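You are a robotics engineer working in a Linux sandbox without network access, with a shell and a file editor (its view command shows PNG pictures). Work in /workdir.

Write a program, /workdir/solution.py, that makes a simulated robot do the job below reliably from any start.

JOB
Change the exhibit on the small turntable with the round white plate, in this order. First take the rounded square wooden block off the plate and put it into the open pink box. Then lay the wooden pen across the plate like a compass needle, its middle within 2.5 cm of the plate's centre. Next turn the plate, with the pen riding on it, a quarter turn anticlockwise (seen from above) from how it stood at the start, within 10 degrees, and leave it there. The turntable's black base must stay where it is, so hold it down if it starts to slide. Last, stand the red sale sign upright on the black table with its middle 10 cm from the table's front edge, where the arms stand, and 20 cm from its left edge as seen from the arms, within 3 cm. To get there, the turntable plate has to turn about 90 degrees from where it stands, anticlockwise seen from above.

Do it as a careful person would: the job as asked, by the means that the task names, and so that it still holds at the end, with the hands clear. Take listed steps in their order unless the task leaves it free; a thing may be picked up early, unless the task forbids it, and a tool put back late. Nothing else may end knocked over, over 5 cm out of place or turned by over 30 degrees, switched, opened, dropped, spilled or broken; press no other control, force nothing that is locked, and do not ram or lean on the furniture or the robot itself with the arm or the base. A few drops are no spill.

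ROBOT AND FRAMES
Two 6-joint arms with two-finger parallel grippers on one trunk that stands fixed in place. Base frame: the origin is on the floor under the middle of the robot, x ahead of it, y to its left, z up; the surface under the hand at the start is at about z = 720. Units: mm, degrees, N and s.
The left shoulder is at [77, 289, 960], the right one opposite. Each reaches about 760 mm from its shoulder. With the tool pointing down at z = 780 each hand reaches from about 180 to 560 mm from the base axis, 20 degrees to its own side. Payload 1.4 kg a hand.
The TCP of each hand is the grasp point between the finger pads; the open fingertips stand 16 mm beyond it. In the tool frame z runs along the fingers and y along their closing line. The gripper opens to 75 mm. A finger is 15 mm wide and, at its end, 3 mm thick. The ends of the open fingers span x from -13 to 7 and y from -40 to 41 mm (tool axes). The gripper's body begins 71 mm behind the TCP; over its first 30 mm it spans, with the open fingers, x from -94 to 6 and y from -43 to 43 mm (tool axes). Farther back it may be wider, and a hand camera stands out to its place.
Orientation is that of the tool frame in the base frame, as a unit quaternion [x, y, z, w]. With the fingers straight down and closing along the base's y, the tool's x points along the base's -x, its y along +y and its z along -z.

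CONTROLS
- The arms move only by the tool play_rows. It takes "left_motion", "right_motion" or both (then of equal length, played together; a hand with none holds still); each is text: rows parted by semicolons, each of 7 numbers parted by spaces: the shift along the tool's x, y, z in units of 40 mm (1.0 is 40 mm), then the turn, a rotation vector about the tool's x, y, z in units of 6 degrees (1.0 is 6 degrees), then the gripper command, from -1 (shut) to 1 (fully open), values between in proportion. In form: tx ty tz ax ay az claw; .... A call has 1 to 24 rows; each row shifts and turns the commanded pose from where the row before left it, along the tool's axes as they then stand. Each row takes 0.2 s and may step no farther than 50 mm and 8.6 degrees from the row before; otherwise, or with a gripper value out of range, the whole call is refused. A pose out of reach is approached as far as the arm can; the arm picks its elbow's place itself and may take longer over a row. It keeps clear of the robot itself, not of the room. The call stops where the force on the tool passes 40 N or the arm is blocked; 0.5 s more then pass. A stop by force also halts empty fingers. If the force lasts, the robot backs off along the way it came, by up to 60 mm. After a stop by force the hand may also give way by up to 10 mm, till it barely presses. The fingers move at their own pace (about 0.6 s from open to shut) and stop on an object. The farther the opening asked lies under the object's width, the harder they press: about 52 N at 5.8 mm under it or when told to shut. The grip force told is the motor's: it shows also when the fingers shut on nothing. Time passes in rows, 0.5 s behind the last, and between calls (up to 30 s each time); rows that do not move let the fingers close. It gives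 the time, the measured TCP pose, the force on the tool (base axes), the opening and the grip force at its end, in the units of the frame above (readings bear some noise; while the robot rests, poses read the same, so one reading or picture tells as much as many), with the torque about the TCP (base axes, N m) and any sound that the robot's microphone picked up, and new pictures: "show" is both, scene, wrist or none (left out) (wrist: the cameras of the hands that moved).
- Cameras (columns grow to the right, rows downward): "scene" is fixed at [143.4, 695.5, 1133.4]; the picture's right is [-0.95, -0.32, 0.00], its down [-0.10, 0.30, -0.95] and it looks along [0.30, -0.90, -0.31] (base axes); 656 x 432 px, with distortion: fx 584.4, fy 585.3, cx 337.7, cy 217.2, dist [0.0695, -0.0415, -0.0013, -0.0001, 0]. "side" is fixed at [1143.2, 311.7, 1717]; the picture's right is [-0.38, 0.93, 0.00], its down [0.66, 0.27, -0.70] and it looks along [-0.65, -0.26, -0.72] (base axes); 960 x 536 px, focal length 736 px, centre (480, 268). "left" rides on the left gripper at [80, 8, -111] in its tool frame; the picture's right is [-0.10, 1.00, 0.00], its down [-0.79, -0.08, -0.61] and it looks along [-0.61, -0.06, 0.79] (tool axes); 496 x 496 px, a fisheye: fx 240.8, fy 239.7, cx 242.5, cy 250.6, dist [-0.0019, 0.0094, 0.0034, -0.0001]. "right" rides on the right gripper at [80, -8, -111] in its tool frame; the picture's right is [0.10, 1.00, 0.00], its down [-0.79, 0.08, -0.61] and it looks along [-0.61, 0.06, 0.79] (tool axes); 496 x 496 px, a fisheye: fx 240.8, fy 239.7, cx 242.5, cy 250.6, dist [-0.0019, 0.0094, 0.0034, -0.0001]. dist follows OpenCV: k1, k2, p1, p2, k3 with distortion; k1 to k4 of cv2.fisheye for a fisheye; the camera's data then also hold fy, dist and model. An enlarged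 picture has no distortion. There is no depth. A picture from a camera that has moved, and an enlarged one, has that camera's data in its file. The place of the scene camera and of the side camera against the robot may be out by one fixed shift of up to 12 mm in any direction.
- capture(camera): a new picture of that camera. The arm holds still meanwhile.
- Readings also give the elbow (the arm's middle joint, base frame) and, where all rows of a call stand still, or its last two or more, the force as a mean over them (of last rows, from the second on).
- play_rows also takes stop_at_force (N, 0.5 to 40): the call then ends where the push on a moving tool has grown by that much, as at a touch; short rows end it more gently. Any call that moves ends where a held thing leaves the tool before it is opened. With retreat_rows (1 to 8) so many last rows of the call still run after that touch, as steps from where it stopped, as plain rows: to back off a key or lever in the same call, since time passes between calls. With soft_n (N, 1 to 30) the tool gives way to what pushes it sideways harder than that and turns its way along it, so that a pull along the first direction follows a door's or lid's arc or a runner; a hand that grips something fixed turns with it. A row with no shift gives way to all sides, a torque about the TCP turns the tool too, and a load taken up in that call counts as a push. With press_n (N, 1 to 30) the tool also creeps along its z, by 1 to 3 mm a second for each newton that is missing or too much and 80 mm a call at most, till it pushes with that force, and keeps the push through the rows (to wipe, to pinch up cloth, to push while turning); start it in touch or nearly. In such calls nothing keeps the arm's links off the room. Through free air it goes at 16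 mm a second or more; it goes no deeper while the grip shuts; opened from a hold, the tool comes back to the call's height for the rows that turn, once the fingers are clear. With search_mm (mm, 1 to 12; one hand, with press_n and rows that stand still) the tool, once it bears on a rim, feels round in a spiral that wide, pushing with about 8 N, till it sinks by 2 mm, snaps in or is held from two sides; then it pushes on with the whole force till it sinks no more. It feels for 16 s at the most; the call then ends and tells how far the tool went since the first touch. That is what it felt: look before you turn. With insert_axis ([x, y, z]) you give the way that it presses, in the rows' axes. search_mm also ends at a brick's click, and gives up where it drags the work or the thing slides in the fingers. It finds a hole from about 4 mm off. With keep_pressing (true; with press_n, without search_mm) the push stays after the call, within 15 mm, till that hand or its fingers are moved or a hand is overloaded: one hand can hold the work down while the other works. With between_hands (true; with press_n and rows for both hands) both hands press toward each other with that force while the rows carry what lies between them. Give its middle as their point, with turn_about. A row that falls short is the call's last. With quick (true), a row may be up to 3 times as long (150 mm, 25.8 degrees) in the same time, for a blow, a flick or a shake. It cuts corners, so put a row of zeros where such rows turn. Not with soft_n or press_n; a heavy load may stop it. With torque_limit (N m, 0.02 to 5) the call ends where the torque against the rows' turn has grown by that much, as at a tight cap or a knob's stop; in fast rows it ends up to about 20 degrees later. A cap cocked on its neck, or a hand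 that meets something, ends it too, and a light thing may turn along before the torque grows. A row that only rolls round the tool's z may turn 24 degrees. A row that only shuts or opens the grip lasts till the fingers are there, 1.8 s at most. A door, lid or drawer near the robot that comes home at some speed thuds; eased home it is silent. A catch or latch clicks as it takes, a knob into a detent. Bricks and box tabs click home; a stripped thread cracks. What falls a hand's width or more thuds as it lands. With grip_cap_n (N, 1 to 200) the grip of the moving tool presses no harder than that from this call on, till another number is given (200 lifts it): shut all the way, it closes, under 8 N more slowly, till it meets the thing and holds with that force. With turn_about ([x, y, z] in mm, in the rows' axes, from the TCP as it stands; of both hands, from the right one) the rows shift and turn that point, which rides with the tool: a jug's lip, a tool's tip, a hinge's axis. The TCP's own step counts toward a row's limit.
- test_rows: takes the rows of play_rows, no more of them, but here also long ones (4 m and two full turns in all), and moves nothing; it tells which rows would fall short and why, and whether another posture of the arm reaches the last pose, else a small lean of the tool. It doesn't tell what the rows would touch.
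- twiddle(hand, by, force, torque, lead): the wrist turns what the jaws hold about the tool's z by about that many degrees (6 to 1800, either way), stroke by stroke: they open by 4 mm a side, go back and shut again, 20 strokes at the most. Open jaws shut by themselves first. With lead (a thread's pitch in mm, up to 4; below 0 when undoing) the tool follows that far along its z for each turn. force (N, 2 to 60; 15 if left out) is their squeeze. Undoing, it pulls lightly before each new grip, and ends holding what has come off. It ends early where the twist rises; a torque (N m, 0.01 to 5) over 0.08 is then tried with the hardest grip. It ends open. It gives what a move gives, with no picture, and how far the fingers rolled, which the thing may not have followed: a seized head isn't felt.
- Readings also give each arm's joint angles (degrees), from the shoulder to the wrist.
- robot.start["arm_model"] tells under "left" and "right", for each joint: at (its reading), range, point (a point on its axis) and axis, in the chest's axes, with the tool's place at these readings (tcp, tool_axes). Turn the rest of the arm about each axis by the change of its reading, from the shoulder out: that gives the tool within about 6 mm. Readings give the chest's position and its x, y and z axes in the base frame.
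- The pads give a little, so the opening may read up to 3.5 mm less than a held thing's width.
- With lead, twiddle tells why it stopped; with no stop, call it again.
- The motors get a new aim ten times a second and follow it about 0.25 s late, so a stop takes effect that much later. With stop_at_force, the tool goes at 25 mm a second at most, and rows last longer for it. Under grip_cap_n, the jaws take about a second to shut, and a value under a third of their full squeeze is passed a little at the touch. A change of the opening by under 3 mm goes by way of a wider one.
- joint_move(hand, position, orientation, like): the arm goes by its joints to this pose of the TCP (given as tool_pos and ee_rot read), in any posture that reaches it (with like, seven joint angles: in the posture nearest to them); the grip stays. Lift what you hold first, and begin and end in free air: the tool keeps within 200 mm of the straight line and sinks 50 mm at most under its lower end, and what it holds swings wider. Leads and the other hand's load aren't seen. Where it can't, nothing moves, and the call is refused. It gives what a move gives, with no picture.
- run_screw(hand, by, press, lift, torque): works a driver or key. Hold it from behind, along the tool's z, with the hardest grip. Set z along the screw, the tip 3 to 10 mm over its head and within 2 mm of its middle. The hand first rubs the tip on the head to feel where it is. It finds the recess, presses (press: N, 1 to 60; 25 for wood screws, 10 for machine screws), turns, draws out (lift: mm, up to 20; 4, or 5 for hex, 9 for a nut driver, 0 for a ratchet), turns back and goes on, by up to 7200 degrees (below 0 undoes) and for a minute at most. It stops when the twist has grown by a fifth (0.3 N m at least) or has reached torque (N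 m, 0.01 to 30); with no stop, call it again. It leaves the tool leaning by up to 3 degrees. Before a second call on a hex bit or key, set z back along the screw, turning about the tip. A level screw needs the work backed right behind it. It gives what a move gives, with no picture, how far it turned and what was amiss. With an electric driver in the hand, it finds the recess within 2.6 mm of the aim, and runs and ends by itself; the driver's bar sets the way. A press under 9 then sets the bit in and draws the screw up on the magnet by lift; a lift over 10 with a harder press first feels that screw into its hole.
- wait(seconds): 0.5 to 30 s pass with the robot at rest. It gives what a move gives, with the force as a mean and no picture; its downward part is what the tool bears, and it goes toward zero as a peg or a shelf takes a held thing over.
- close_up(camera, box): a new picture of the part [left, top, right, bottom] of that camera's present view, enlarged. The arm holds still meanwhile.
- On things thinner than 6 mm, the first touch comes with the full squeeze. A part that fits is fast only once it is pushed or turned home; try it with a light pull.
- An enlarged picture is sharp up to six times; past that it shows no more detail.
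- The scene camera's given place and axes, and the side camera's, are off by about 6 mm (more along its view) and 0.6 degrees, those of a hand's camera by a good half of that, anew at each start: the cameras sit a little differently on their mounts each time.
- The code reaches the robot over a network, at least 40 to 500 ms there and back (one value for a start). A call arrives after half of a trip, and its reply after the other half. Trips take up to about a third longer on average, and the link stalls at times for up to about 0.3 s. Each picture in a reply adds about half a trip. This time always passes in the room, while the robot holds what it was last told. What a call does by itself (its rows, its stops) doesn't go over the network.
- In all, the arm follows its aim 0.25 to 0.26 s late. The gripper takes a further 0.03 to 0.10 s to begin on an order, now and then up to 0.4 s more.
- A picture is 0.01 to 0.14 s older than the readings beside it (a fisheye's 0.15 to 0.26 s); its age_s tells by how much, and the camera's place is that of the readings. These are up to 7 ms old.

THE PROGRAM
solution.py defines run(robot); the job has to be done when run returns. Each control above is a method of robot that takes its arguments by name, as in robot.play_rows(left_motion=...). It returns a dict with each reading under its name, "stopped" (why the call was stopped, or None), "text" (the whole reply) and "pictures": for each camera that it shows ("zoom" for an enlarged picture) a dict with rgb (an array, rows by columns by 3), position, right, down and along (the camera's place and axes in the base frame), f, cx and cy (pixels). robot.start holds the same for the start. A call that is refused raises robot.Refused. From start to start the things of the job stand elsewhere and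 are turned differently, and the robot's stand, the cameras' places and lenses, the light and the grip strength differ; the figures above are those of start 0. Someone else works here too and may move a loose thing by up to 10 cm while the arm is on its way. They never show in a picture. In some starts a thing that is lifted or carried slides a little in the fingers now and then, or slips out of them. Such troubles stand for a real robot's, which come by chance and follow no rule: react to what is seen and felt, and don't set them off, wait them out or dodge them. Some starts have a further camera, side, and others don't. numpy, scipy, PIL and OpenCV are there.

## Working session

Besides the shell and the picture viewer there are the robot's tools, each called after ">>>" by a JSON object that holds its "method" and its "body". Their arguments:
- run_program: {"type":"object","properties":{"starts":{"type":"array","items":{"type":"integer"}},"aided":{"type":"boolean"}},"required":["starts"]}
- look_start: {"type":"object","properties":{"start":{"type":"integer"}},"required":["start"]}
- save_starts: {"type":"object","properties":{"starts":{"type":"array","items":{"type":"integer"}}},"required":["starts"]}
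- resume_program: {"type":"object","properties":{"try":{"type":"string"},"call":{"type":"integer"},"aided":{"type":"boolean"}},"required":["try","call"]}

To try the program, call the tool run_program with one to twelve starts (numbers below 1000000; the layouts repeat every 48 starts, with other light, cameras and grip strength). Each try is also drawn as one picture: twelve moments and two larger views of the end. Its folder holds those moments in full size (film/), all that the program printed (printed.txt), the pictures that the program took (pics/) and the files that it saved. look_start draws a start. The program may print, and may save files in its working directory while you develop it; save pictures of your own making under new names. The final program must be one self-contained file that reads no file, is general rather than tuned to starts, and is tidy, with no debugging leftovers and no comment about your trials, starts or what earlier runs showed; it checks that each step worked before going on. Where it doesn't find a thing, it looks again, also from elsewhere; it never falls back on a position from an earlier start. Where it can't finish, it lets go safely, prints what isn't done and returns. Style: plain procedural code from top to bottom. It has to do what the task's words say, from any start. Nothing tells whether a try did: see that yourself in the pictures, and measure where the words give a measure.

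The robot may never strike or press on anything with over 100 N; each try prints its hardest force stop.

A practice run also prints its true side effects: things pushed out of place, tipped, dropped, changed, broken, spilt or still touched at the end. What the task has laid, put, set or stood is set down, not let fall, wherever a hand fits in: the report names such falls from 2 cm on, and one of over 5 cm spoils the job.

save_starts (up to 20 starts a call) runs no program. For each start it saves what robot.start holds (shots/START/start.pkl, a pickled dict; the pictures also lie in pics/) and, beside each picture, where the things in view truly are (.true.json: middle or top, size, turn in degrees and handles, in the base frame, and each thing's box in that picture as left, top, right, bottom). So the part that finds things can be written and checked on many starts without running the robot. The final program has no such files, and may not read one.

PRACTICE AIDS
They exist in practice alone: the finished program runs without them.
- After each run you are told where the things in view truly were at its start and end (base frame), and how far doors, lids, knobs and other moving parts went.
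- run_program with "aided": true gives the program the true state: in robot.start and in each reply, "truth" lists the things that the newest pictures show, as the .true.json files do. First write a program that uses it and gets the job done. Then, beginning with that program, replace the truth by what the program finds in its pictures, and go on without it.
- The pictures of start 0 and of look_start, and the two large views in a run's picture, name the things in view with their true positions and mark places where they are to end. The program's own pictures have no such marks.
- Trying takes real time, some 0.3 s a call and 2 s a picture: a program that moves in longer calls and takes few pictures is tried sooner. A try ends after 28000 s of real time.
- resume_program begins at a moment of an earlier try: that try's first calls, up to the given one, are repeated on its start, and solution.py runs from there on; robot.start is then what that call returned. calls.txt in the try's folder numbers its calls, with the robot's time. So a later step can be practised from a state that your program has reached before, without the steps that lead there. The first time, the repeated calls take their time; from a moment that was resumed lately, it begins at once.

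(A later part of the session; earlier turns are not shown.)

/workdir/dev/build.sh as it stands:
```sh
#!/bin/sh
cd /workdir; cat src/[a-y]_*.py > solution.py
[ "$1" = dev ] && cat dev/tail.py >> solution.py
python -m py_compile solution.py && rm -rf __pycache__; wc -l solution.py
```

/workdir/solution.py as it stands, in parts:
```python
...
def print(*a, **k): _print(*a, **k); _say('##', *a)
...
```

>>> {"method": "resume_program", "body": {"try": "runs/028_start157", "call": 31, "aided": true}}

```text
start 157: the program ran to its end; ended at 202 s after 94 calls; force stops 0; side effects: none; picture: runs/033_start157/film.png
truly, at the start (base frame, mm): wooden soap bar middle [430.0, -110.0, 782.0], turned -90.0 degrees; gift box top [408.0, -314.0, 724.0], turned 78.0 degrees; wooden pen middle [349.0, 183.0, 741.0], turned 0.0 degrees; show turntable top top [430.0, -100.0, 762.0], turned -90.0 degrees; turntable plate middle [430.0, -100.0, 758.0], turned to 0.0 degrees (shut 0.0, open 360.0); sale sign middle [603.0, 53.0, 805.0], turned -90.0 degrees; display table front strip top [355.0, -350.0, 720.0], turned -90.0 degrees; show turntable middle [411.0, -100.0, 736.0], turned -90.0 degrees; turntable key middle [318.0, -100.0, 745.0], slid to -0.0 (shut 0.0, open 3.0); gift box middle [408.0, -314.0, 746.0], turned 78.0 degrees; near case latch middle [683.0, -374.0, 888.0], turned to 176.0 degrees (shut 0.0, open 176.0)
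truly, at the end (base frame, mm): wooden soap bar middle [406.0, -312.0, 743.0], turned 0.0 degrees; gift box top [409.0, -310.0, 724.0], turned 78.0 degrees; wooden pen middle [349.0, 183.0, 741.0], turned 0.0 degrees; show turntable top top [430.0, -100.0, 762.0], turned -90.0 degrees; turntable plate middle [430.0, -100.0, 758.0], turned to 0.4 degrees (shut 0.0, open 360.0); sale sign middle [603.0, 53.0, 805.0], turned -90.0 degrees; display table front strip top [355.0, -350.0, 720.0], turned -90.0 degrees; show turntable middle [411.0, -100.0, 736.0], turned -90.0 degrees; gift box middle [409.0, -310.0, 746.0], turned 78.0 degrees; turntable key middle [318.0, -100.0, 745.0], slid to -0.0 (shut 0.0, open 3.0); near case latch middle [683.0, -374.0, 888.0], turned to 176.0 degrees (shut 0.0, open 176.0)
truly, parts that move: turntable plate turns from 0 (shut) to 360 (open) degrees: 0 at the start, 0 to 0.4 on the way, 0.4 at the end; turntable key slides from 0 (shut) to 3 (open) mm: -0 at the start, -0 to -0 on the way, -0 at the end; near case latch turns from 0 (shut) to 176 (open) degrees: 176 at the start, 176 to 176 on the way, 176 at the end; near stay arm turns from -4 (shut) to 175 (open) degrees: -0 at the start, -0 to -0 on the way, -0 at the end
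setback: the arm has no clear way to the block
study q1.06 [ 411. -245.  763.] y16 t57 TRUE ([420.0, -250.0, 765.0], -160.0, 56)
  plan cost 151 width 7 grasp lean 37, release tilt 0 lean 35
study q1.08 [ 431. -102.  778.] y120 t3 TRUE ([439.0, -94.0, 782.0], -58.0, 0)
done
calls 94 pictures 31 cpu 32
```

```bash
cd /workdir; dev/build.sh; ls shots | wc -l; nproc; cat > dev/t_feas.py <<'E'
import json,glob,sys,pickle
from multiprocessing import Pool
def load(path):
    g={}; exec(open(path).read(),g); return g
NEW,OLD=load('solution.py'),load('dev/final_v1.py')
import numpy as np
def one(s):
    d={}
    for f in glob.glob('shots/%d/pics/*.true.json'%s):
        t=json.load(open(f)); t=t if isinstance(t,list) else t.get('things',t)
        d.update({o['name']:o for o in t if isinstance(o,dict)})
    def c(n):
        o=d[n]; k=[k for k in ('centre','middle','top') if k in o][0]; return np.array(o[k],float), o.get('yaw',o.get('turn',0))
    start=pickle.load(open('shots/%d/start.pkl'%s,'rb')); out=[]
    rng=np.random.default_rng(s)
    for k in range(3):
      for G in OLD,NEW:
        fr=G['frame']; p=c('turntable plate')[0]; j=np.random.default_rng(s*10+k).normal(0,8 if k else 0,(4,2))
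        places={'plate':fr((*p[:2],762)),'table':fr((p[0]-220+j[0,0],p[1]+420+j[0,1],720)),'box':fr((*(c('gift box')[0][:2]+j[1]),720),c('gift box')[1]),
          'block':fr((*c('wooden soap bar')[0][:2],762),90),'pen':fr((*(c('wooden pen')[0][:2]+j[2]),720),0),'sign':fr((*(c('sale sign')[0][:2]+j[3]),720),90)}
        arms={n:G['new_arm'](n,start) for n in('left','right')}
        r=[]
        for th,a in ('BLOCK','right'),('PEN','left'),('SIGN','left'):
            pl=G['plan_grasp'](places,arms[a],G[th]); r.append(pl and round(pl.cost))
            if th=='BLOCK': places.pop('block')
        out.append(r)
    return s,out
if __name__=='__main__':
    with Pool(4) as P:
        for s,o in P.imap(one,range(48)):
            diff=any((a is None)!=(b is None) or (a is not None and abs(a-b)>8) for k in (0,2,4) for a,b in zip(o[k],o[k+1]))
            if diff or any(None in r for r in o): print(s,o,flush=True)
E
time python dev/t_feas.py
```

```text
1350 solution.py
60
2
3 [[31, 114, 77], [34, 114, 77], [31, 73, 80], [32, 74, 80], [31, None, 83], [34, None, 83]]
12 [[37, 31, 43], [44, 29, 43], [34, 17, 45], [44, 19, 45], [37, 61, 42], [44, 60, 42]]
18 [[31, 13, 68], [36, 14, 68], [34, 13, 82], [43, 14, 82], [28, 13, 60], [31, 14, 60]]
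26 [[31, None, 68], [36, None, 68], [31, None, 80], [36, None, 80], [31, None, 77], [36, None, 77]]
real	3m13.486s
user	6m15.489s
sys	0m0.200s
```

```bash
cd /workdir; dev/build.sh; awk 'length>120' solution.py; python -m pyflakes solution.py 2>&1 | head; sed -n '/a block or pen that has tumbled/,/- the plate$/p' solution.py; cp solution.py dev/final_v2.py; cp -r src dev/src_v7
```

```text
1350 solution.py
python3.13: No module named pyflakes
# ---------------------------------------------------------------- a block or pen that has tumbled

TABLE_TOP = lattice(range(200, 640, 12), range(-500, 340, 12), [TABLE_Z])


def viewpoint_on(places, arm, place, views):
    """A pose for a close view of a place: the first from straight above, the others from sides not yet taken, and none
    across the box's wall or the plate's edge."""
    edges = obstacles(places, without=["block", "pen"])
    options = []
    for yaw, pitch in product(range(0, 360, 20), (-45, -30, -10, 10, 25)):
        hand = pointing(place, yaw, pitch) @ frame((-40, 0, -90))
        eye = carried(hand, (80, 0, -111))
        cost = distance_between(hand, hand_of(arm)) / 20 + (0 if views else 3 * abs(pitch + 10))
        cost += sum(max(0, 130 - apart(frame(eye), view.tool @ view.mount)) for view in views)
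        in_the_way = np.linalg.norm(edges[edges[:, 2] > 755, None] - np.linspace(place, eye, 20), axis=-1) < 35
        options.append(option(cost + 8 * in_the_way.any(axis=1).sum(), [hand], OPEN))
    return needed(cheapest(arm, options, obstacles(places)), "a close view").hands[0]


def trace(robot, places, arm, thing):
    """Where a thing has got to, seen from close above its last known place or else from the lookouts, or None."""
    place = lying_at(places, thing, places[thing.name][:3, 3])
    for lookout in [viewpoint_on(places, arm, place, [])] + LOOKOUTS[arm.name]:
        travel(robot, places, arm, lookout)
        middle = middle_of_wood(look(robot, places, arm), places, thing, place)
        if middle is not None:
            return middle
    return None


def study(robot, places, arm, thing):
    """Make out from several sides how a thing lies.  Tells whether it could."""
    middle, views, middles = trace(robot, places, arm, thing), [], []
    while middle is not None and len(views) < 4:
        place = lying_at(places, thing, middle)
        travel(robot, places, arm, viewpoint_on(places, arm, place, views))
        view = look(robot, places, arm, [BOX] if thing is BLOCK else [])
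        middle = middle_of_wood(view, places, thing, place)
        if middle is not None:
            views.append(view)
            middles.append(middle)
    found = fit_any_way(views, thing, middles) if len(views) > 1 else None
    if not found or found.quality < 0.5:
        return False
    places[thing.name] = found.pose
    return True


def at_rest(places, thing):
    """Whether a thing lies flat on the ground.  It doesn't matter how the pen has rolled."""
    pose = footprint(thing, places[thing.name])
    flat = tilt_of(pose) < 12 if thing is BLOCK else abs(pose[2, 0]) < 0.12
    return flat and abs(pose[2, 3] - ground(places, thing, pose[:3, 3])) < 15


def plan_righting(places, arm, thing):
    """The best way to pinch a thing as it lies and to put it on the plate, as near upright as the hand can."""
    cloud = np.vstack([obstacles(places, without=[thing.name]), TABLE_TOP])
    options = []
    for lie, side, pitch in product(thing.rests + thing.stopovers, (0, 180), range(-45, 66, 10)):
        hand = pointing(lie.grip, side, pitch) @ frame(lie.beyond * UP - FINGERTIP)
        hold = inverse(hand) @ lie.pose
        start, opening = places[thing.name] @ inverse(hold), np.clip(lie.width + 22, 38, OPEN)
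        cost = (180 - tilt_of(start)) / 2 + abs(pitch - 20) / 5 + 4 * (8 - lie.beyond)
        cost += tilt_of(lie.pose) if thing is BLOCK else 0
        cost += sum(max(0, 130 - distance_between(start, stop)) for stop in arm.stops)
        depth = 28 + lie.width / 3
        hands = [start, backed(start, depth, 0), backed(start, depth, 35)]
        grasp = start[2, 2] < -0.6 and cheapest(arm, [option(cost, hands, opening)], cloud)
        for yaw in range(0, 360, 20) if grasp else []:
            end = frame(places["plate"][:3, 3] - lowest(thing, lie.pose) * UP, yaw) @ hand
            options.append(option(grasp.cost + distance_between(start, end) / 30, [shifted(end, 14 * UP)], opening,
                                  grasp=hold, width=lie.width, depth=depth, end=end))
    return cheapest(arm, options, cloud)


def set_to_rights(robot, places, arms, thing):
    """See how a thing lies after a setback.  As long as it leans, is upside down or is too close to something for the
    usual grasp, take it as it can be taken and put it on the plate nearer upright."""
    arm = take_over(robot, places, arms, HANDLING[thing.name].arm)
    grip(robot, arm, OPEN)
    for _ in range(4):
        awkward = study(robot, places, arm, thing) and not (at_rest(places, thing) and best_arm(places, arms, thing))
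        plan = awkward and plan_righting(places, arm, thing)
        if not plan:
            return
        travel(robot, places, arm, backed(places[thing.name] @ inverse(plan.grasp), plan.depth, 35), 1)
        found = fit(look(robot, places, arm), thing, places[thing.name], (15, 15, 8, 4, 4, 4), (20, 14, 10, 7, 5, 3))
        places[thing.name], hand = found.pose, found.pose @ inverse(plan.grasp)
        if found.quality < 0.4:
            continue
        move(robot, arm, [backed(hand, plan.depth, 0)], 10, 1, plan.opening)
        move(robot, arm, [hand], 8)
        shut_on(robot, arm, thing, plan.width)
        arm.load, arm.hold = thing, inverse(hand_of(arm)) @ places.pop(thing.name)
        move(robot, arm, [shifted(hand_of(arm), 60 * UP)], 10, 1)
        travel(robot, places, arm, shifted(plan.end, 35 * UP))
        look(robot, places, arm)
        set_down(robot, places, arm, shifted(plan.end, (PLATE_Z - lowest(thing, plan.end @ arm.hold)) * UP))
    raise Setback(f"the {thing.name} doesn't come upright")


# ---------------------------------------------------------------- the plate
```

>>> {"method": "run_program", "body": {"starts": [1020,1021,1022,1023,1024,1025,1026,1027,1028,1029,1030,1031]}}

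```text
start 1020: the program ran to its end; ended at 189 s after 122 calls; force stops 0; side effects: none; picture: runs/034_start1020/film.png
truly, at the start (base frame, mm): wooden soap bar middle [430.0, -60.0, 782.0], turned -90.0 degrees; gift box top [313.0, -284.0, 724.0], turned -88.0 degrees; wooden pen middle [333.0, 181.0, 741.0], turned 0.0 degrees; show turntable top top [430.0, -50.0, 762.0], turned -90.0 degrees; turntable plate middle [430.0, -50.0, 758.0], turned to 0.0 degrees (shut 0.0, open 360.0); sale sign middle [579.0, 38.0, 805.0], turned -90.0 degrees; display table front strip top [355.0, -300.0, 720.0], turned -90.0 degrees; show turntable middle [411.0, -50.0, 736.0], turned -90.0 degrees; gift box middle [313.0, -284.0, 746.0], turned -88.0 degrees; turntable key middle [318.0, -50.0, 745.0], slid to -0.0 (shut 0.0, open 3.0); near case latch middle [683.0, -324.0, 888.0], turned to 176.0 degrees (shut 0.0, open 176.0)
truly, at the end (base frame, mm): wooden soap bar middle [308.0, -286.0, 743.0], turned 179.0 degrees; gift box top [313.0, -284.0, 724.0], turned -88.0 degrees; wooden pen middle [430.0, -50.0, 783.0], turned 46.0 degrees; show turntable top top [430.0, -50.0, 762.0], turned -1.0 degrees; turntable plate middle [430.0, -50.0, 758.0], turned to 88.9 degrees (shut 0.0, open 360.0); sale sign middle [318.0, 172.0, 805.0], turned -90.0 degrees; display table front strip top [355.0, -300.0, 720.0], turned -90.0 degrees; show turntable middle [411.0, -50.0, 736.0], turned -90.0 degrees; gift box middle [313.0, -284.0, 746.0], turned -88.0 degrees; turntable key middle [318.0, -50.0, 745.0], slid to -0.0 (shut 0.0, open 3.0); near case latch middle [683.0, -324.0, 888.0], turned to 176.0 degrees (shut 0.0, open 176.0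); near stay arm middle [538.0, -694.0, 982.0], turned to -0.0 degrees (shut -4.0, open 175.0)
truly, parts that move: turntable plate turns from 0 (shut) to 360 (open) degrees: 0 at the start, -10.9 to 88.9 on the way, 88.9 at the end; turntable key slides from 0 (shut) to 3 (open) mm: -0 at the start, -0 to -0 on the way, -0 at the end; near case latch turns from 0 (shut) to 176 (open) degrees: 176 at the start, 176 to 176 on the way, 176 at the end; near stay arm turns from -4 (shut) to 175 (open) degrees: -0 at the start, -0 to -0 on the way, -0 at the end
done

start 1021: the program ran to its end; ended at 190 s after 134 calls; force stops 0; side effects: none; picture: runs/034_start1021/film.png
truly, at the start (base frame, mm): wooden soap bar middle [430.0, -110.0, 782.0], turned -90.0 degrees; gift box top [408.0, -314.0, 724.0], turned 78.0 degrees; wooden pen middle [349.0, 183.0, 741.0], turned 0.0 degrees; show turntable top top [430.0, -100.0, 762.0], turned -90.0 degrees; turntable plate middle [430.0, -100.0, 758.0], turned to 0.0 degrees (shut 0.0, open 360.0); sale sign middle [603.0, 53.0, 805.0], turned -90.0 degrees; display table front strip top [355.0, -350.0, 720.0], turned -90.0 degrees; show turntable middle [411.0, -100.0, 736.0], turned -90.0 degrees; turntable key middle [318.0, -100.0, 745.0], slid to -0.0 (shut 0.0, open 3.0); gift box middle [408.0, -314.0, 746.0], turned 78.0 degrees; near case latch middle [683.0, -374.0, 888.0], turned to 176.0 degrees (shut 0.0, open 176.0)
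truly, at the end (base frame, mm): wooden soap bar middle [407.0, -316.0, 743.0], turned 179.0 degrees; gift box top [408.0, -314.0, 724.0], turned 78.0 degrees; wooden pen middle [429.0, -101.0, 783.0], turned 37.0 degrees; show turntable top top [430.0, -100.0, 762.0], turned -2.0 degrees; turntable plate middle [430.0, -100.0, 758.0], turned to 88.1 degrees (shut 0.0, open 360.0); sale sign middle [309.0, 120.0, 805.0], turned -89.0 degrees; display table front strip top [355.0, -350.0, 720.0], turned -90.0 degrees; show turntable middle [411.0, -100.0, 736.0], turned -90.0 degrees; gift box middle [408.0, -314.0, 746.0], turned 78.0 degrees; turntable key middle [318.0, -100.0, 745.0], slid to -0.0 (shut 0.0, open 3.0); near case latch middle [683.0, -374.0, 888.0], turned to 176.0 degrees (shut 0.0, open 176.0)
truly, parts that move: turntable plate turns from 0 (shut) to 360 (open) degrees: 0 at the start, -6.1 to 88.1 on the way, 88.1 at the end; turntable key slides from 0 (shut) to 3 (open) mm: -0 at the start, -0 to -0 on the way, -0 at the end; near case latch turns from 0 (shut) to 176 (open) degrees: 176 at the start, 176 to 176 on the way, 176 at the end
done

start 1022: the program ran to its end; ended at 211 s after 137 calls; force stops 0; side effects: none; picture: runs/034_start1022/film.png
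truly, at the start (base frame, mm): wooden soap bar middle [430.0, -60.0, 782.0], turned -90.0 degrees; gift box top [413.0, -389.0, 724.0], turned -103.0 degrees; wooden pen middle [341.0, 133.0, 741.0], turned 0.0 degrees; show turntable top top [430.0, -50.0, 762.0], turned -90.0 degrees; turntable plate middle [430.0, -50.0, 758.0], turned to 0.0 degrees (shut 0.0, open 360.0); sale sign middle [668.0, 180.0, 805.0], turned -90.0 degrees; display table front strip top [355.0, -300.0, 720.0], turned -90.0 degrees; show turntable middle [411.0, -50.0, 736.0], turned -90.0 degrees; turntable key middle [318.0, -50.0, 745.0], slid to -0.0 (shut 0.0, open 3.0); gift box middle [413.0, -389.0, 746.0], turned -103.0 degrees; near case latch middle [683.0, -324.0, 888.0], turned to 176.0 degrees (shut 0.0, open 176.0)
truly, at the end (base frame, mm): wooden soap bar middle [416.0, -391.0, 743.0], turned 173.0 degrees; gift box top [414.0, -389.0, 724.0], turned -103.0 degrees; wooden pen middle [430.0, -49.0, 783.0], turned 46.0 degrees; show turntable top top [430.0, -50.0, 762.0], turned -2.0 degrees; turntable plate middle [430.0, -50.0, 758.0], turned to 88.4 degrees (shut 0.0, open 360.0); sale sign middle [311.0, 157.0, 805.0], turned -90.0 degrees; display table front strip top [355.0, -300.0, 720.0], turned -90.0 degrees; show turntable middle [411.0, -50.0, 736.0], turned -90.0 degrees; gift box middle [414.0, -389.0, 746.0], turned -103.0 degrees; turntable key middle [318.0, -50.0, 745.0], slid to -0.0 (shut 0.0, open 3.0); near case latch middle [683.0, -324.0, 888.0], turned to 176.0 degrees (shut 0.0, open 176.0); near stay arm middle [538.0, -694.0, 982.0], turned to -0.0 degrees (shut -4.0, open 175.0)
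truly, parts that move: turntable plate turns from 0 (shut) to 360 (open) degrees: 0 at the start, -3.7 to 88.4 on the way, 88.4 at the end; turntable key slides from 0 (shut) to 3 (open) mm: -0 at the start, -0 to -0 on the way, -0 at the end; near case latch turns from 0 (shut) to 176 (open) degrees: 176 at the start, 176 to 176 on the way, 176 at the end; near stay arm turns from -4 (shut) to 175 (open) degrees: -0 at the start, -0 to -0 on the way, -0 at the end
done

start 1023: the program ran to its end; ended at 203 s after 134 calls; force stops 0; side effects: none; picture: runs/034_start1023/film.png
truly, at the start (base frame, mm): wooden soap bar middle [430.0, -60.0, 782.0], turned -90.0 degrees; gift box top [348.0, -297.0, 724.0], turned -134.0 degrees; wooden pen middle [471.0, 125.0, 741.0], turned 0.0 degrees; show turntable top top [430.0, -50.0, 762.0], turned -90.0 degrees; turntable plate middle [430.0, -50.0, 758.0], turned to 0.0 degrees (shut 0.0, open 360.0); sale sign middle [704.0, -64.0, 805.0], turned -90.0 degrees; display table front strip top [355.0, -300.0, 720.0], turned -90.0 degrees; show turntable middle [411.0, -50.0, 736.0], turned -90.0 degrees; turntable key middle [318.0, -50.0, 745.0], slid to -0.0 (shut 0.0, open 3.0); gift box middle [348.0, -297.0, 746.0], turned -134.0 degrees; near case latch middle [683.0, -324.0, 888.0], turned to 176.0 degrees (shut 0.0, open 176.0)
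truly, at the end (base frame, mm): wooden soap bar middle [346.0, -298.0, 743.0], turned -178.0 degrees; gift box top [348.0, -297.0, 724.0], turned -134.0 degrees; wooden pen middle [427.0, -52.0, 783.0], turned 45.0 degrees; show turntable top top [430.0, -50.0, 762.0], turned 1.0 degrees; turntable plate middle [430.0, -50.0, 758.0], turned to 90.9 degrees (shut 0.0, open 360.0); sale sign middle [323.0, 145.0, 805.0], turned -82.0 degrees; display table front strip top [355.0, -300.0, 720.0], turned -90.0 degrees; show turntable middle [411.0, -50.0, 736.0], turned -90.0 degrees; gift box middle [348.0, -297.0, 746.0], turned -134.0 degrees; turntable key middle [318.0, -50.0, 745.0], slid to -0.0 (shut 0.0, open 3.0); near case latch middle [683.0, -324.0, 888.0], turned to 176.0 degrees (shut 0.0, open 176.0); near stay arm middle [538.0, -694.0, 982.0], turned to -0.0 degrees (shut -4.0, open 175.0)
truly, parts that move: turntable plate turns from 0 (shut) to 360 (open) degrees: 0 at the start, -5.3 to 91.3 on the way, 90.9 at the end; turntable key slides from 0 (shut) to 3 (open) mm: -0 at the start, -0 to -0 on the way, -0 at the end; near case latch turns from 0 (shut) to 176 (open) degrees: 176 at the start, 176 to 176 on the way, 176 at the end; near stay arm turns from -4 (shut) to 175 (open) degrees: -0 at the start, -0 to -0 on the way, -0 at the end
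done

start 1024: the program ran to its end; ended at 234 s after 161 calls; force stops 0; side effects: none; picture: runs/034_start1024/film.png
truly, at the start (base frame, mm): wooden soap bar middle [430.0, -60.0, 782.0], turned -90.0 degrees; gift box top [387.0, -414.0, 724.0], turned 83.0 degrees; wooden pen middle [487.0, 151.0, 741.0], turned 0.0 degrees; show turntable top top [430.0, -50.0, 762.0], turned -90.0 degrees; turntable plate middle [430.0, -50.0, 758.0], turned to 0.0 degrees (shut 0.0, open 360.0); sale sign middle [651.0, 28.0, 805.0], turned -90.0 degrees; display table front strip top [355.0, -300.0, 720.0], turned -90.0 degrees; show turntable middle [411.0, -50.0, 736.0], turned -90.0 degrees; turntable key middle [318.0, -50.0, 745.0], slid to -0.0 (shut 0.0, open 3.0); gift box middle [387.0, -414.0, 746.0], turned 83.0 degrees; near case latch middle [683.0, -324.0, 888.0], turned to 176.0 degrees (shut 0.0, open 176.0)
truly, at the end (base frame, mm): wooden soap bar middle [385.0, -415.0, 743.0], turned 169.0 degrees; gift box top [387.0, -414.0, 724.0], turned 83.0 degrees; wooden pen middle [427.0, -51.0, 783.0], turned 49.0 degrees; show turntable top top [430.0, -50.0, 762.0], turned -1.0 degrees; turntable plate middle [430.0, -50.0, 758.0], turned to 89.3 degrees (shut 0.0, open 360.0); sale sign middle [311.0, 174.0, 805.0], turned -90.0 degrees; display table front strip top [355.0, -300.0, 720.0], turned -90.0 degrees; show turntable middle [411.0, -50.0, 736.0], turned -90.0 degrees; gift box middle [387.0, -414.0, 746.0], turned 83.0 degrees; turntable key middle [318.0, -50.0, 745.0], slid to -0.0 (shut 0.0, open 3.0); near case latch middle [683.0, -324.0, 888.0], turned to 176.0 degrees (shut 0.0, open 176.0); near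 stay arm middle [538.0, -694.0, 982.0], turned to -0.0 degrees (shut -4.0, open 175.0)
truly, parts that move: turntable plate turns from 0 (shut) to 360 (open) degrees: 0 at the start, -5.2 to 89.6 on the way, 89.3 at the end; turntable key slides from 0 (shut) to 3 (open) mm: -0 at the start, -0 to -0 on the way, -0 at the end; near case latch turns from 0 (shut) to 176 (open) degrees: 176 at the start, 176 to 176 on the way, 176 at the end; near stay arm turns from -4 (shut) to 175 (open) degrees: -0 at the start, -0 to -0 on the way, -0 at the end
setback: the sign isn't at its place
done

start 1025: the program ran to its end; ended at 275 s after 153 calls; force stops 0; side effects: none; picture: runs/034_start1025/film.png
truly, at the start (base frame, mm): wooden soap bar middle [430.0, -60.0, 782.0], turned -90.0 degrees; gift box top [317.0, -342.0, 724.0], turned -72.0 degrees; wooden pen middle [494.0, 130.0, 741.0], turned 0.0 degrees; show turntable top top [430.0, -50.0, 762.0], turned -90.0 degrees; turntable plate middle [430.0, -50.0, 758.0], turned to 0.0 degrees (shut 0.0, open 360.0); sale sign middle [613.0, -75.0, 805.0], turned -90.0 degrees; display table front strip top [355.0, -300.0, 720.0], turned -90.0 degrees; show turntable middle [411.0, -50.0, 736.0], turned -90.0 degrees; turntable key middle [318.0, -50.0, 745.0], slid to -0.0 (shut 0.0, open 3.0); gift box middle [317.0, -342.0, 746.0], turned -72.0 degrees; near case latch middle [683.0, -324.0, 888.0], turned to 176.0 degrees (shut 0.0, open 176.0)
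truly, at the end (base frame, mm): wooden soap bar middle [316.0, -344.0, 743.0], turned 170.0 degrees; gift box top [317.0, -342.0, 724.0], turned -72.0 degrees; wooden pen middle [425.0, -52.0, 783.0], turned 39.0 degrees; show turntable top top [430.0, -50.0, 762.0], turned -1.0 degrees; turntable plate middle [430.0, -50.0, 758.0], turned to 89.5 degrees (shut 0.0, open 360.0); sale sign middle [313.0, 180.0, 805.0], turned -89.0 degrees; display table front strip top [355.0, -300.0, 720.0], turned -90.0 degrees; show turntable middle [411.0, -50.0, 736.0], turned -90.0 degrees; gift box middle [317.0, -342.0, 746.0], turned -72.0 degrees; turntable key middle [318.0, -50.0, 745.0], slid to -0.0 (shut 0.0, open 3.0); near case latch middle [683.0, -324.0, 888.0], turned to 176.0 degrees (shut 0.0, open 176.0); near stay arm middle [538.0, -694.0, 982.0], turned to -0.0 degrees (shut -4.0, open 175.0)
truly, parts that move: turntable plate turns from 0 (shut) to 360 (open) degrees: 0 at the start, -4.6 to 89.5 on the way, 89.5 at the end; turntable key slides from 0 (shut) to 3 (open) mm: -0 at the start, -0 to -0 on the way, -0 at the end; near case latch turns from 0 (shut) to 176 (open) degrees: 176 at the start, 176 to 176 on the way, 176 at the end; near stay arm turns from -4 (shut) to 175 (open) degrees: -0 at the start, -0 to -0 on the way, -0 at the end
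setback: the sign isn't at its place
done

start 1026: the program ran to its end; ended at 192 s after 99 calls; force stops 0; side effects: none; picture: runs/034_start1026/film.png
truly, at the start (base frame, mm): wooden soap bar middle [430.0, -110.0, 782.0], turned -90.0 degrees; gift box top [332.0, -276.0, 724.0], turned -171.0 degrees; wooden pen middle [483.0, 169.0, 741.0], turned 0.0 degrees; show turntable top top [430.0, -100.0, 762.0], turned -90.0 degrees; turntable plate middle [430.0, -100.0, 758.0], turned to 0.0 degrees (shut 0.0, open 360.0); sale sign middle [638.0, 51.0, 805.0], turned -90.0 degrees; display table front strip top [355.0, -350.0, 720.0], turned -90.0 degrees; show turntable middle [411.0, -100.0, 736.0], turned -90.0 degrees; turntable key middle [318.0, -100.0, 745.0], slid to -0.0 (shut 0.0, open 3.0); gift box middle [332.0, -276.0, 746.0], turned -171.0 degrees
truly, at the end (base frame, mm): wooden soap bar middle [329.0, -277.0, 743.0], turned -178.0 degrees; gift box top [332.0, -276.0, 724.0], turned -171.0 degrees; wooden pen middle [478.0, 244.0, 728.0], turned 26.0 degrees; show turntable top top [430.0, -100.0, 762.0], turned -90.0 degrees; turntable plate middle [430.0, -100.0, 758.0], turned to -0.1 degrees (shut 0.0, open 360.0); sale sign middle [638.0, 51.0, 805.0], turned -90.0 degrees; display table front strip top [355.0, -350.0, 720.0], turned -90.0 degrees; show turntable middle [411.0, -100.0, 736.0], turned -90.0 degrees; gift box middle [332.0, -276.0, 746.0], turned -171.0 degrees; turntable key middle [318.0, -100.0, 745.0], slid to -0.0 (shut 0.0, open 3.0); near case latch middle [683.0, -374.0, 888.0], turned to 176.0 degrees (shut 0.0, open 176.0)
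truly, parts that move: turntable plate turns from 0 (shut) to 360 (open) degrees: 0 at the start, -0.1 to 0 on the way, -0.1 at the end; turntable key slides from 0 (shut) to 3 (open) mm: -0 at the start, -0 to -0 on the way, -0 at the end; near case latch turns from 0 (shut) to 176 (open) degrees: 176 at the start, 176 to 176 on the way, 176 at the end
setback: the fingers missed the pen
setback: the left arm has no clear way
setback: the left arm has no clear way
setback: the left arm has no clear way
setback: the left arm has no clear way
setback: the left arm has no clear way
not done: lay the pen, turn the plate, stand the sign, check the exhibit

start 1027: the program ran to its end; ended at 218 s after 136 calls; force stops 0; side effects: none; picture: runs/034_start1027/film.png
truly, at the start (base frame, mm): wooden soap bar middle [430.0, -10.0, 782.0], turned -90.0 degrees; gift box top [439.0, -303.0, 724.0], turned -92.0 degrees; wooden pen middle [412.0, 140.0, 741.0], turned 0.0 degrees; show turntable top top [430.0, 0.0, 762.0], turned -90.0 degrees; turntable plate middle [430.0, 0.0, 758.0], turned to 0.0 degrees (shut 0.0, open 360.0); sale sign middle [569.0, 215.0, 805.0], turned -90.0 degrees; display table front strip top [355.0, -250.0, 720.0], turned -90.0 degrees; show turntable middle [411.0, 0.0, 736.0], turned -90.0 degrees; turntable key middle [318.0, 0.0, 745.0], slid to -0.0 (shut 0.0, open 3.0); gift box middle [439.0, -303.0, 746.0], turned -92.0 degrees; near case latch middle [683.0, -274.0, 888.0], turned to 176.0 degrees (shut 0.0, open 176.0)
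truly, at the end (base frame, mm): wooden soap bar middle [436.0, -303.0, 743.0], turned 180.0 degrees; gift box top [439.0, -303.0, 724.0], turned -92.0 degrees; wooden pen middle [428.0, 0.0, 783.0], turned 54.0 degrees; show turntable top top [430.0, 0.0, 762.0], turned -1.0 degrees; turntable plate middle [430.0, 0.0, 758.0], turned to 88.8 degrees (shut 0.0, open 360.0); sale sign middle [320.0, 211.0, 805.0], turned -90.0 degrees; display table front strip top [355.0, -250.0, 720.0], turned -90.0 degrees; show turntable middle [411.0, 0.0, 736.0], turned -90.0 degrees; gift box middle [439.0, -303.0, 746.0], turned -92.0 degrees; near case latch middle [683.0, -274.0, 888.0], turned to 176.0 degrees (shut 0.0, open 176.0); turntable key middle [318.0, 0.0, 745.0], slid to -0.0 (shut 0.0, open 3.0); near stay arm middle [538.0, -644.0, 982.0], turned to -0.0 degrees (shut -4.0, open 175.0); wooden perfume bottle middle [657.0, -604.0, 928.0], turned 92.0 degrees; large wooden spanner middle [738.0, -468.0, 931.0], turned 1.0 degrees
truly, parts that move: turntable plate turns from 0 (shut) to 360 (open) degrees: 0 at the start, -3.3 to 88.8 on the way, 88.8 at the end; turntable key slides from 0 (shut) to 3 (open) mm: -0 at the start, -0 to -0 on the way, -0 at the end; near case latch turns from 0 (shut) to 176 (open) degrees: 176 at the start, 176 to 176 on the way, 176 at the end; near stay arm turns from -4 (shut) to 175 (open) degrees: -0 at the start, -0 to -0 on the way, -0 at the end
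done

start 1028: the program ran to its end; ended at 212 s after 129 calls; force stops 0; side effects: none; picture: runs/034_start1028/film.png
truly, at the start (base frame, mm): wooden soap bar middle [480.0, -110.0, 782.0], turned -90.0 degrees; gift box top [454.0, -396.0, 724.0], turned -62.0 degrees; wooden pen middle [402.0, 202.0, 741.0], turned 0.0 degrees; show turntable top top [480.0, -100.0, 762.0], turned -90.0 degrees; turntable plate middle [480.0, -100.0, 758.0], turned to 0.0 degrees (shut 0.0, open 360.0); sale sign middle [592.0, 112.0, 805.0], turned -90.0 degrees; display table front strip top [405.0, -350.0, 720.0], turned -90.0 degrees; show turntable middle [461.0, -100.0, 736.0], turned -90.0 degrees; turntable key middle [368.0, -100.0, 745.0], slid to -0.0 (shut 0.0, open 3.0); gift box middle [454.0, -396.0, 746.0], turned -62.0 degrees; near case latch middle [733.0, -374.0, 888.0], turned to 176.0 degrees (shut 0.0, open 176.0)
truly, at the end (base frame, mm): wooden soap bar middle [457.0, -398.0, 743.0], turned 173.0 degrees; gift box top [454.0, -396.0, 724.0], turned -62.0 degrees; wooden pen middle [478.0, -103.0, 783.0], turned 51.0 degrees; show turntable top top [480.0, -100.0, 762.0], turned -1.0 degrees; turntable plate middle [480.0, -100.0, 758.0], turned to 89.3 degrees (shut 0.0, open 360.0); sale sign middle [362.0, 123.0, 805.0], turned -90.0 degrees; display table front strip top [405.0, -350.0, 720.0], turned -90.0 degrees; show turntable middle [461.0, -100.0, 736.0], turned -90.0 degrees; gift box middle [454.0, -396.0, 746.0], turned -62.0 degrees; turntable key middle [368.0, -100.0, 745.0], slid to -0.0 (shut 0.0, open 3.0); near case latch middle [733.0, -374.0, 888.0], turned to 176.0 degrees (shut 0.0, open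 176.0)
truly, parts that move: turntable plate turns from 0 (shut) to 360 (open) degrees: 0 at the start, -3.2 to 89.3 on the way, 89.3 at the end; turntable key slides from 0 (shut) to 3 (open) mm: -0 at the start, -0 to -0 on the way, -0 at the end; near case latch turns from 0 (shut) to 176 (open) degrees: 176 at the start, 176 to 176 on the way, 176 at the end; near stay arm turns from -4 (shut) to 175 (open) degrees: -0 at the start, -0 to -0 on the way, -0 at the end
done

start 1029: the program ran to its end; ended at 253 s after 163 calls; force stops 0; side effects: none; picture: runs/034_start1029/film.png
truly, at the start (base frame, mm): wooden soap bar middle [480.0, -10.0, 782.0], turned -90.0 degrees; gift box top [432.0, -315.0, 724.0], turned 83.0 degrees; wooden pen middle [516.0, 245.0, 741.0], turned 0.0 degrees; show turntable top top [480.0, 0.0, 762.0], turned -90.0 degrees; turntable plate middle [480.0, 0.0, 758.0], turned to 0.0 degrees (shut 0.0, open 360.0); sale sign middle [753.0, 179.0, 805.0], turned -90.0 degrees; display table front strip top [405.0, -250.0, 720.0], turned -90.0 degrees; show turntable middle [461.0, 0.0, 736.0], turned -90.0 degrees; turntable key middle [368.0, 0.0, 745.0], slid to -0.0 (shut 0.0, open 3.0); gift box middle [432.0, -315.0, 746.0], turned 83.0 degrees
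truly, at the end (base frame, mm): wooden soap bar middle [432.0, -317.0, 743.0], turned -179.0 degrees; gift box top [432.0, -315.0, 724.0], turned 83.0 degrees; wooden pen middle [483.0, 5.0, 783.0], turned 55.0 degrees; show turntable top top [480.0, 0.0, 762.0], turned -1.0 degrees; turntable plate middle [480.0, 0.0, 758.0], turned to 89.5 degrees (shut 0.0, open 360.0); sale sign middle [365.0, 219.0, 805.0], turned -90.0 degrees; display table front strip top [405.0, -250.0, 720.0], turned -90.0 degrees; show turntable middle [461.0, 0.0, 736.0], turned -90.0 degrees; gift box middle [432.0, -315.0, 746.0], turned 83.0 degrees; turntable key middle [368.0, 0.0, 745.0], slid to -0.0 (shut 0.0, open 3.0); near case latch middle [733.0, -274.0, 888.0], turned to 176.0 degrees (shut 0.0, open 176.0); near stay arm middle [588.0, -644.0, 982.0], turned to -0.0 degrees (shut -4.0, open 175.0)
truly, parts that move: turntable plate turns from 0 (shut) to 360 (open) degrees: 0 at the start, -5.4 to 89.5 on the way, 89.5 at the end; turntable key slides from 0 (shut) to 3 (open) mm: -0 at the start, -0 to -0 on the way, -0 at the end; near case latch turns from 0 (shut) to 176 (open) degrees: 176 at the start, 176 to 176 on the way, 176 at the end; near stay arm turns from -4 (shut) to 175 (open) degrees: -0 at the start, -0 to -0 on the way, -0 at the end
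setback: the sign isn't at its place
done

start 1030: the program ran to its end; ended at 359 s after 206 calls; force stops 0; side effects: none; picture: runs/034_start1030/film.png
truly, at the start (base frame, mm): wooden soap bar middle [430.0, -110.0, 782.0], turned -90.0 degrees; gift box top [293.0, -330.0, 724.0], turned -59.0 degrees; wooden pen middle [403.0, 183.0, 741.0], turned 0.0 degrees; show turntable top top [430.0, -100.0, 762.0], turned -90.0 degrees; turntable plate middle [430.0, -100.0, 758.0], turned to 0.0 degrees (shut 0.0, open 360.0); sale sign middle [642.0, -142.0, 805.0], turned -90.0 degrees; display table front strip top [355.0, -350.0, 720.0], turned -90.0 degrees; show turntable middle [411.0, -100.0, 736.0], turned -90.0 degrees; turntable key middle [318.0, -100.0, 745.0], slid to -0.0 (shut 0.0, open 3.0); gift box middle [293.0, -330.0, 746.0], turned -59.0 degrees
truly, at the end (base frame, mm): wooden soap bar middle [293.0, -332.0, 743.0], turned -122.0 degrees; gift box top [293.0, -330.0, 724.0], turned -59.0 degrees; wooden pen middle [427.0, -100.0, 783.0], turned 35.0 degrees; show turntable top top [430.0, -100.0, 762.0], turned -1.0 degrees; turntable plate middle [430.0, -100.0, 758.0], turned to 88.7 degrees (shut 0.0, open 360.0); sale sign middle [311.0, 125.0, 805.0], turned -89.0 degrees; display table front strip top [355.0, -350.0, 720.0], turned -90.0 degrees; show turntable middle [411.0, -100.0, 736.0], turned -90.0 degrees; gift box middle [293.0, -330.0, 746.0], turned -59.0 degrees; turntable key middle [318.0, -100.0, 745.0], slid to -0.0 (shut 0.0, open 3.0); near case latch middle [683.0, -374.0, 888.0], turned to 176.0 degrees (shut 0.0, open 176.0)
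truly, parts that move: turntable plate turns from 0 (shut) to 360 (open) degrees: 0 at the start, -5.4 to 88.7 on the way, 88.7 at the end; turntable key slides from 0 (shut) to 3 (open) mm: -0 at the start, -0 to -0 on the way, -0 at the end; near case latch turns from 0 (shut) to 176 (open) degrees: 176 at the start, 176 to 176 on the way, 176 at the end
setback: the fingers missed the block
setback: the pen slipped out of the fingers
setback: the sign isn't at its place
done

start 1031: the program ran to its end; ended at 288 s after 154 calls; force stops 0; side effects: none; picture: runs/034_start1031/film.png
truly, at the start (base frame, mm): wooden soap bar middle [480.0, -60.0, 782.0], turned -90.0 degrees; gift box top [421.0, -379.0, 724.0], turned 34.0 degrees; wooden pen middle [491.0, 106.0, 741.0], turned 0.0 degrees; show turntable top top [480.0, -50.0, 762.0], turned -90.0 degrees; turntable plate middle [480.0, -50.0, 758.0], turned to 0.0 degrees (shut 0.0, open 360.0); sale sign middle [643.0, 128.0, 805.0], turned -90.0 degrees; display table front strip top [405.0, -300.0, 720.0], turned -90.0 degrees; show turntable middle [461.0, -50.0, 736.0], turned -90.0 degrees; turntable key middle [368.0, -50.0, 745.0], slid to -0.0 (shut 0.0, open 3.0); gift box middle [421.0, -379.0, 746.0], turned 34.0 degrees
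truly, at the end (base frame, mm): wooden soap bar middle [419.0, -380.0, 743.0], turned 173.0 degrees; gift box top [421.0, -379.0, 724.0], turned 34.0 degrees; wooden pen middle [483.0, -55.0, 771.0], turned 48.0 degrees; show turntable top top [480.0, -50.0, 762.0], turned 0.0 degrees; turntable plate middle [480.0, -50.0, 758.0], turned to 89.6 degrees (shut 0.0, open 360.0); sale sign middle [356.0, 168.0, 805.0], turned -89.0 degrees; display table front strip top [405.0, -300.0, 720.0], turned -90.0 degrees; show turntable middle [461.0, -50.0, 736.0], turned -90.0 degrees; gift box middle [421.0, -379.0, 746.0], turned 34.0 degrees; turntable key middle [368.0, -50.0, 745.0], slid to -0.0 (shut 0.0, open 3.0); near case latch middle [733.0, -324.0, 888.0], turned to 176.0 degrees (shut 0.0, open 176.0)
truly, parts that move: turntable plate turns from 0 (shut) to 360 (open) degrees: 0 at the start, -12.5 to 89.6 on the way, 89.6 at the end; turntable key slides from 0 (shut) to 3 (open) mm: -0 at the start, -0 to -0 on the way, -0 at the end; near case latch turns from 0 (shut) to 176 (open) degrees: 176 at the start, 176 to 176 on the way, 176 at the end; near stay arm turns from -4 (shut) to 175 (open) degrees: -0 at the start, -0 to -0 on the way, -0 at the end
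setback: the fingers missed the pen
done
```

View /workdir/runs/034_start1026/film.png

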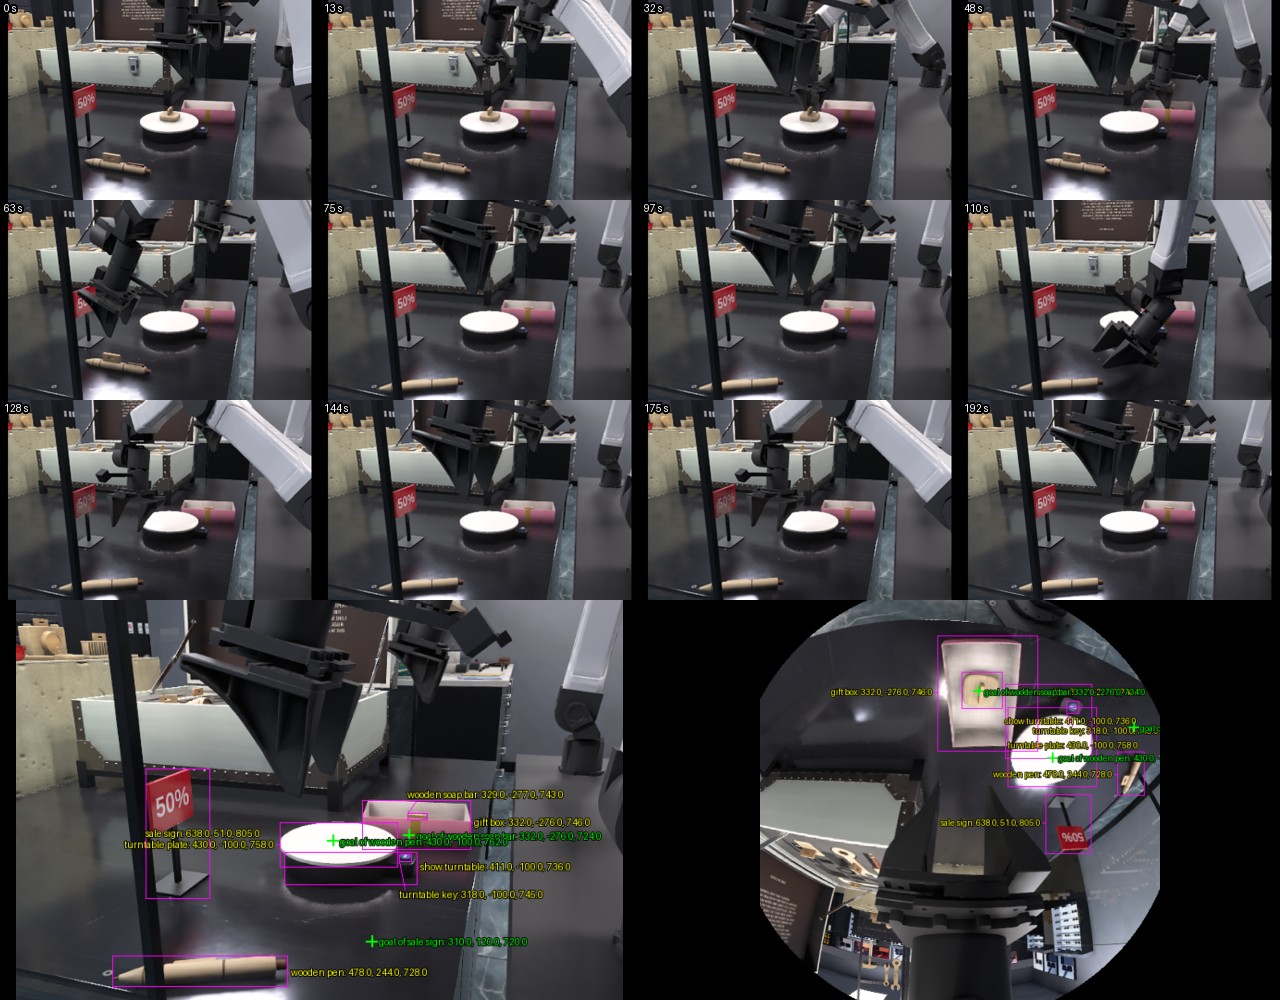

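```bash
cd /workdir; dev/build.sh dev
```

```text
1414 solution.py
```

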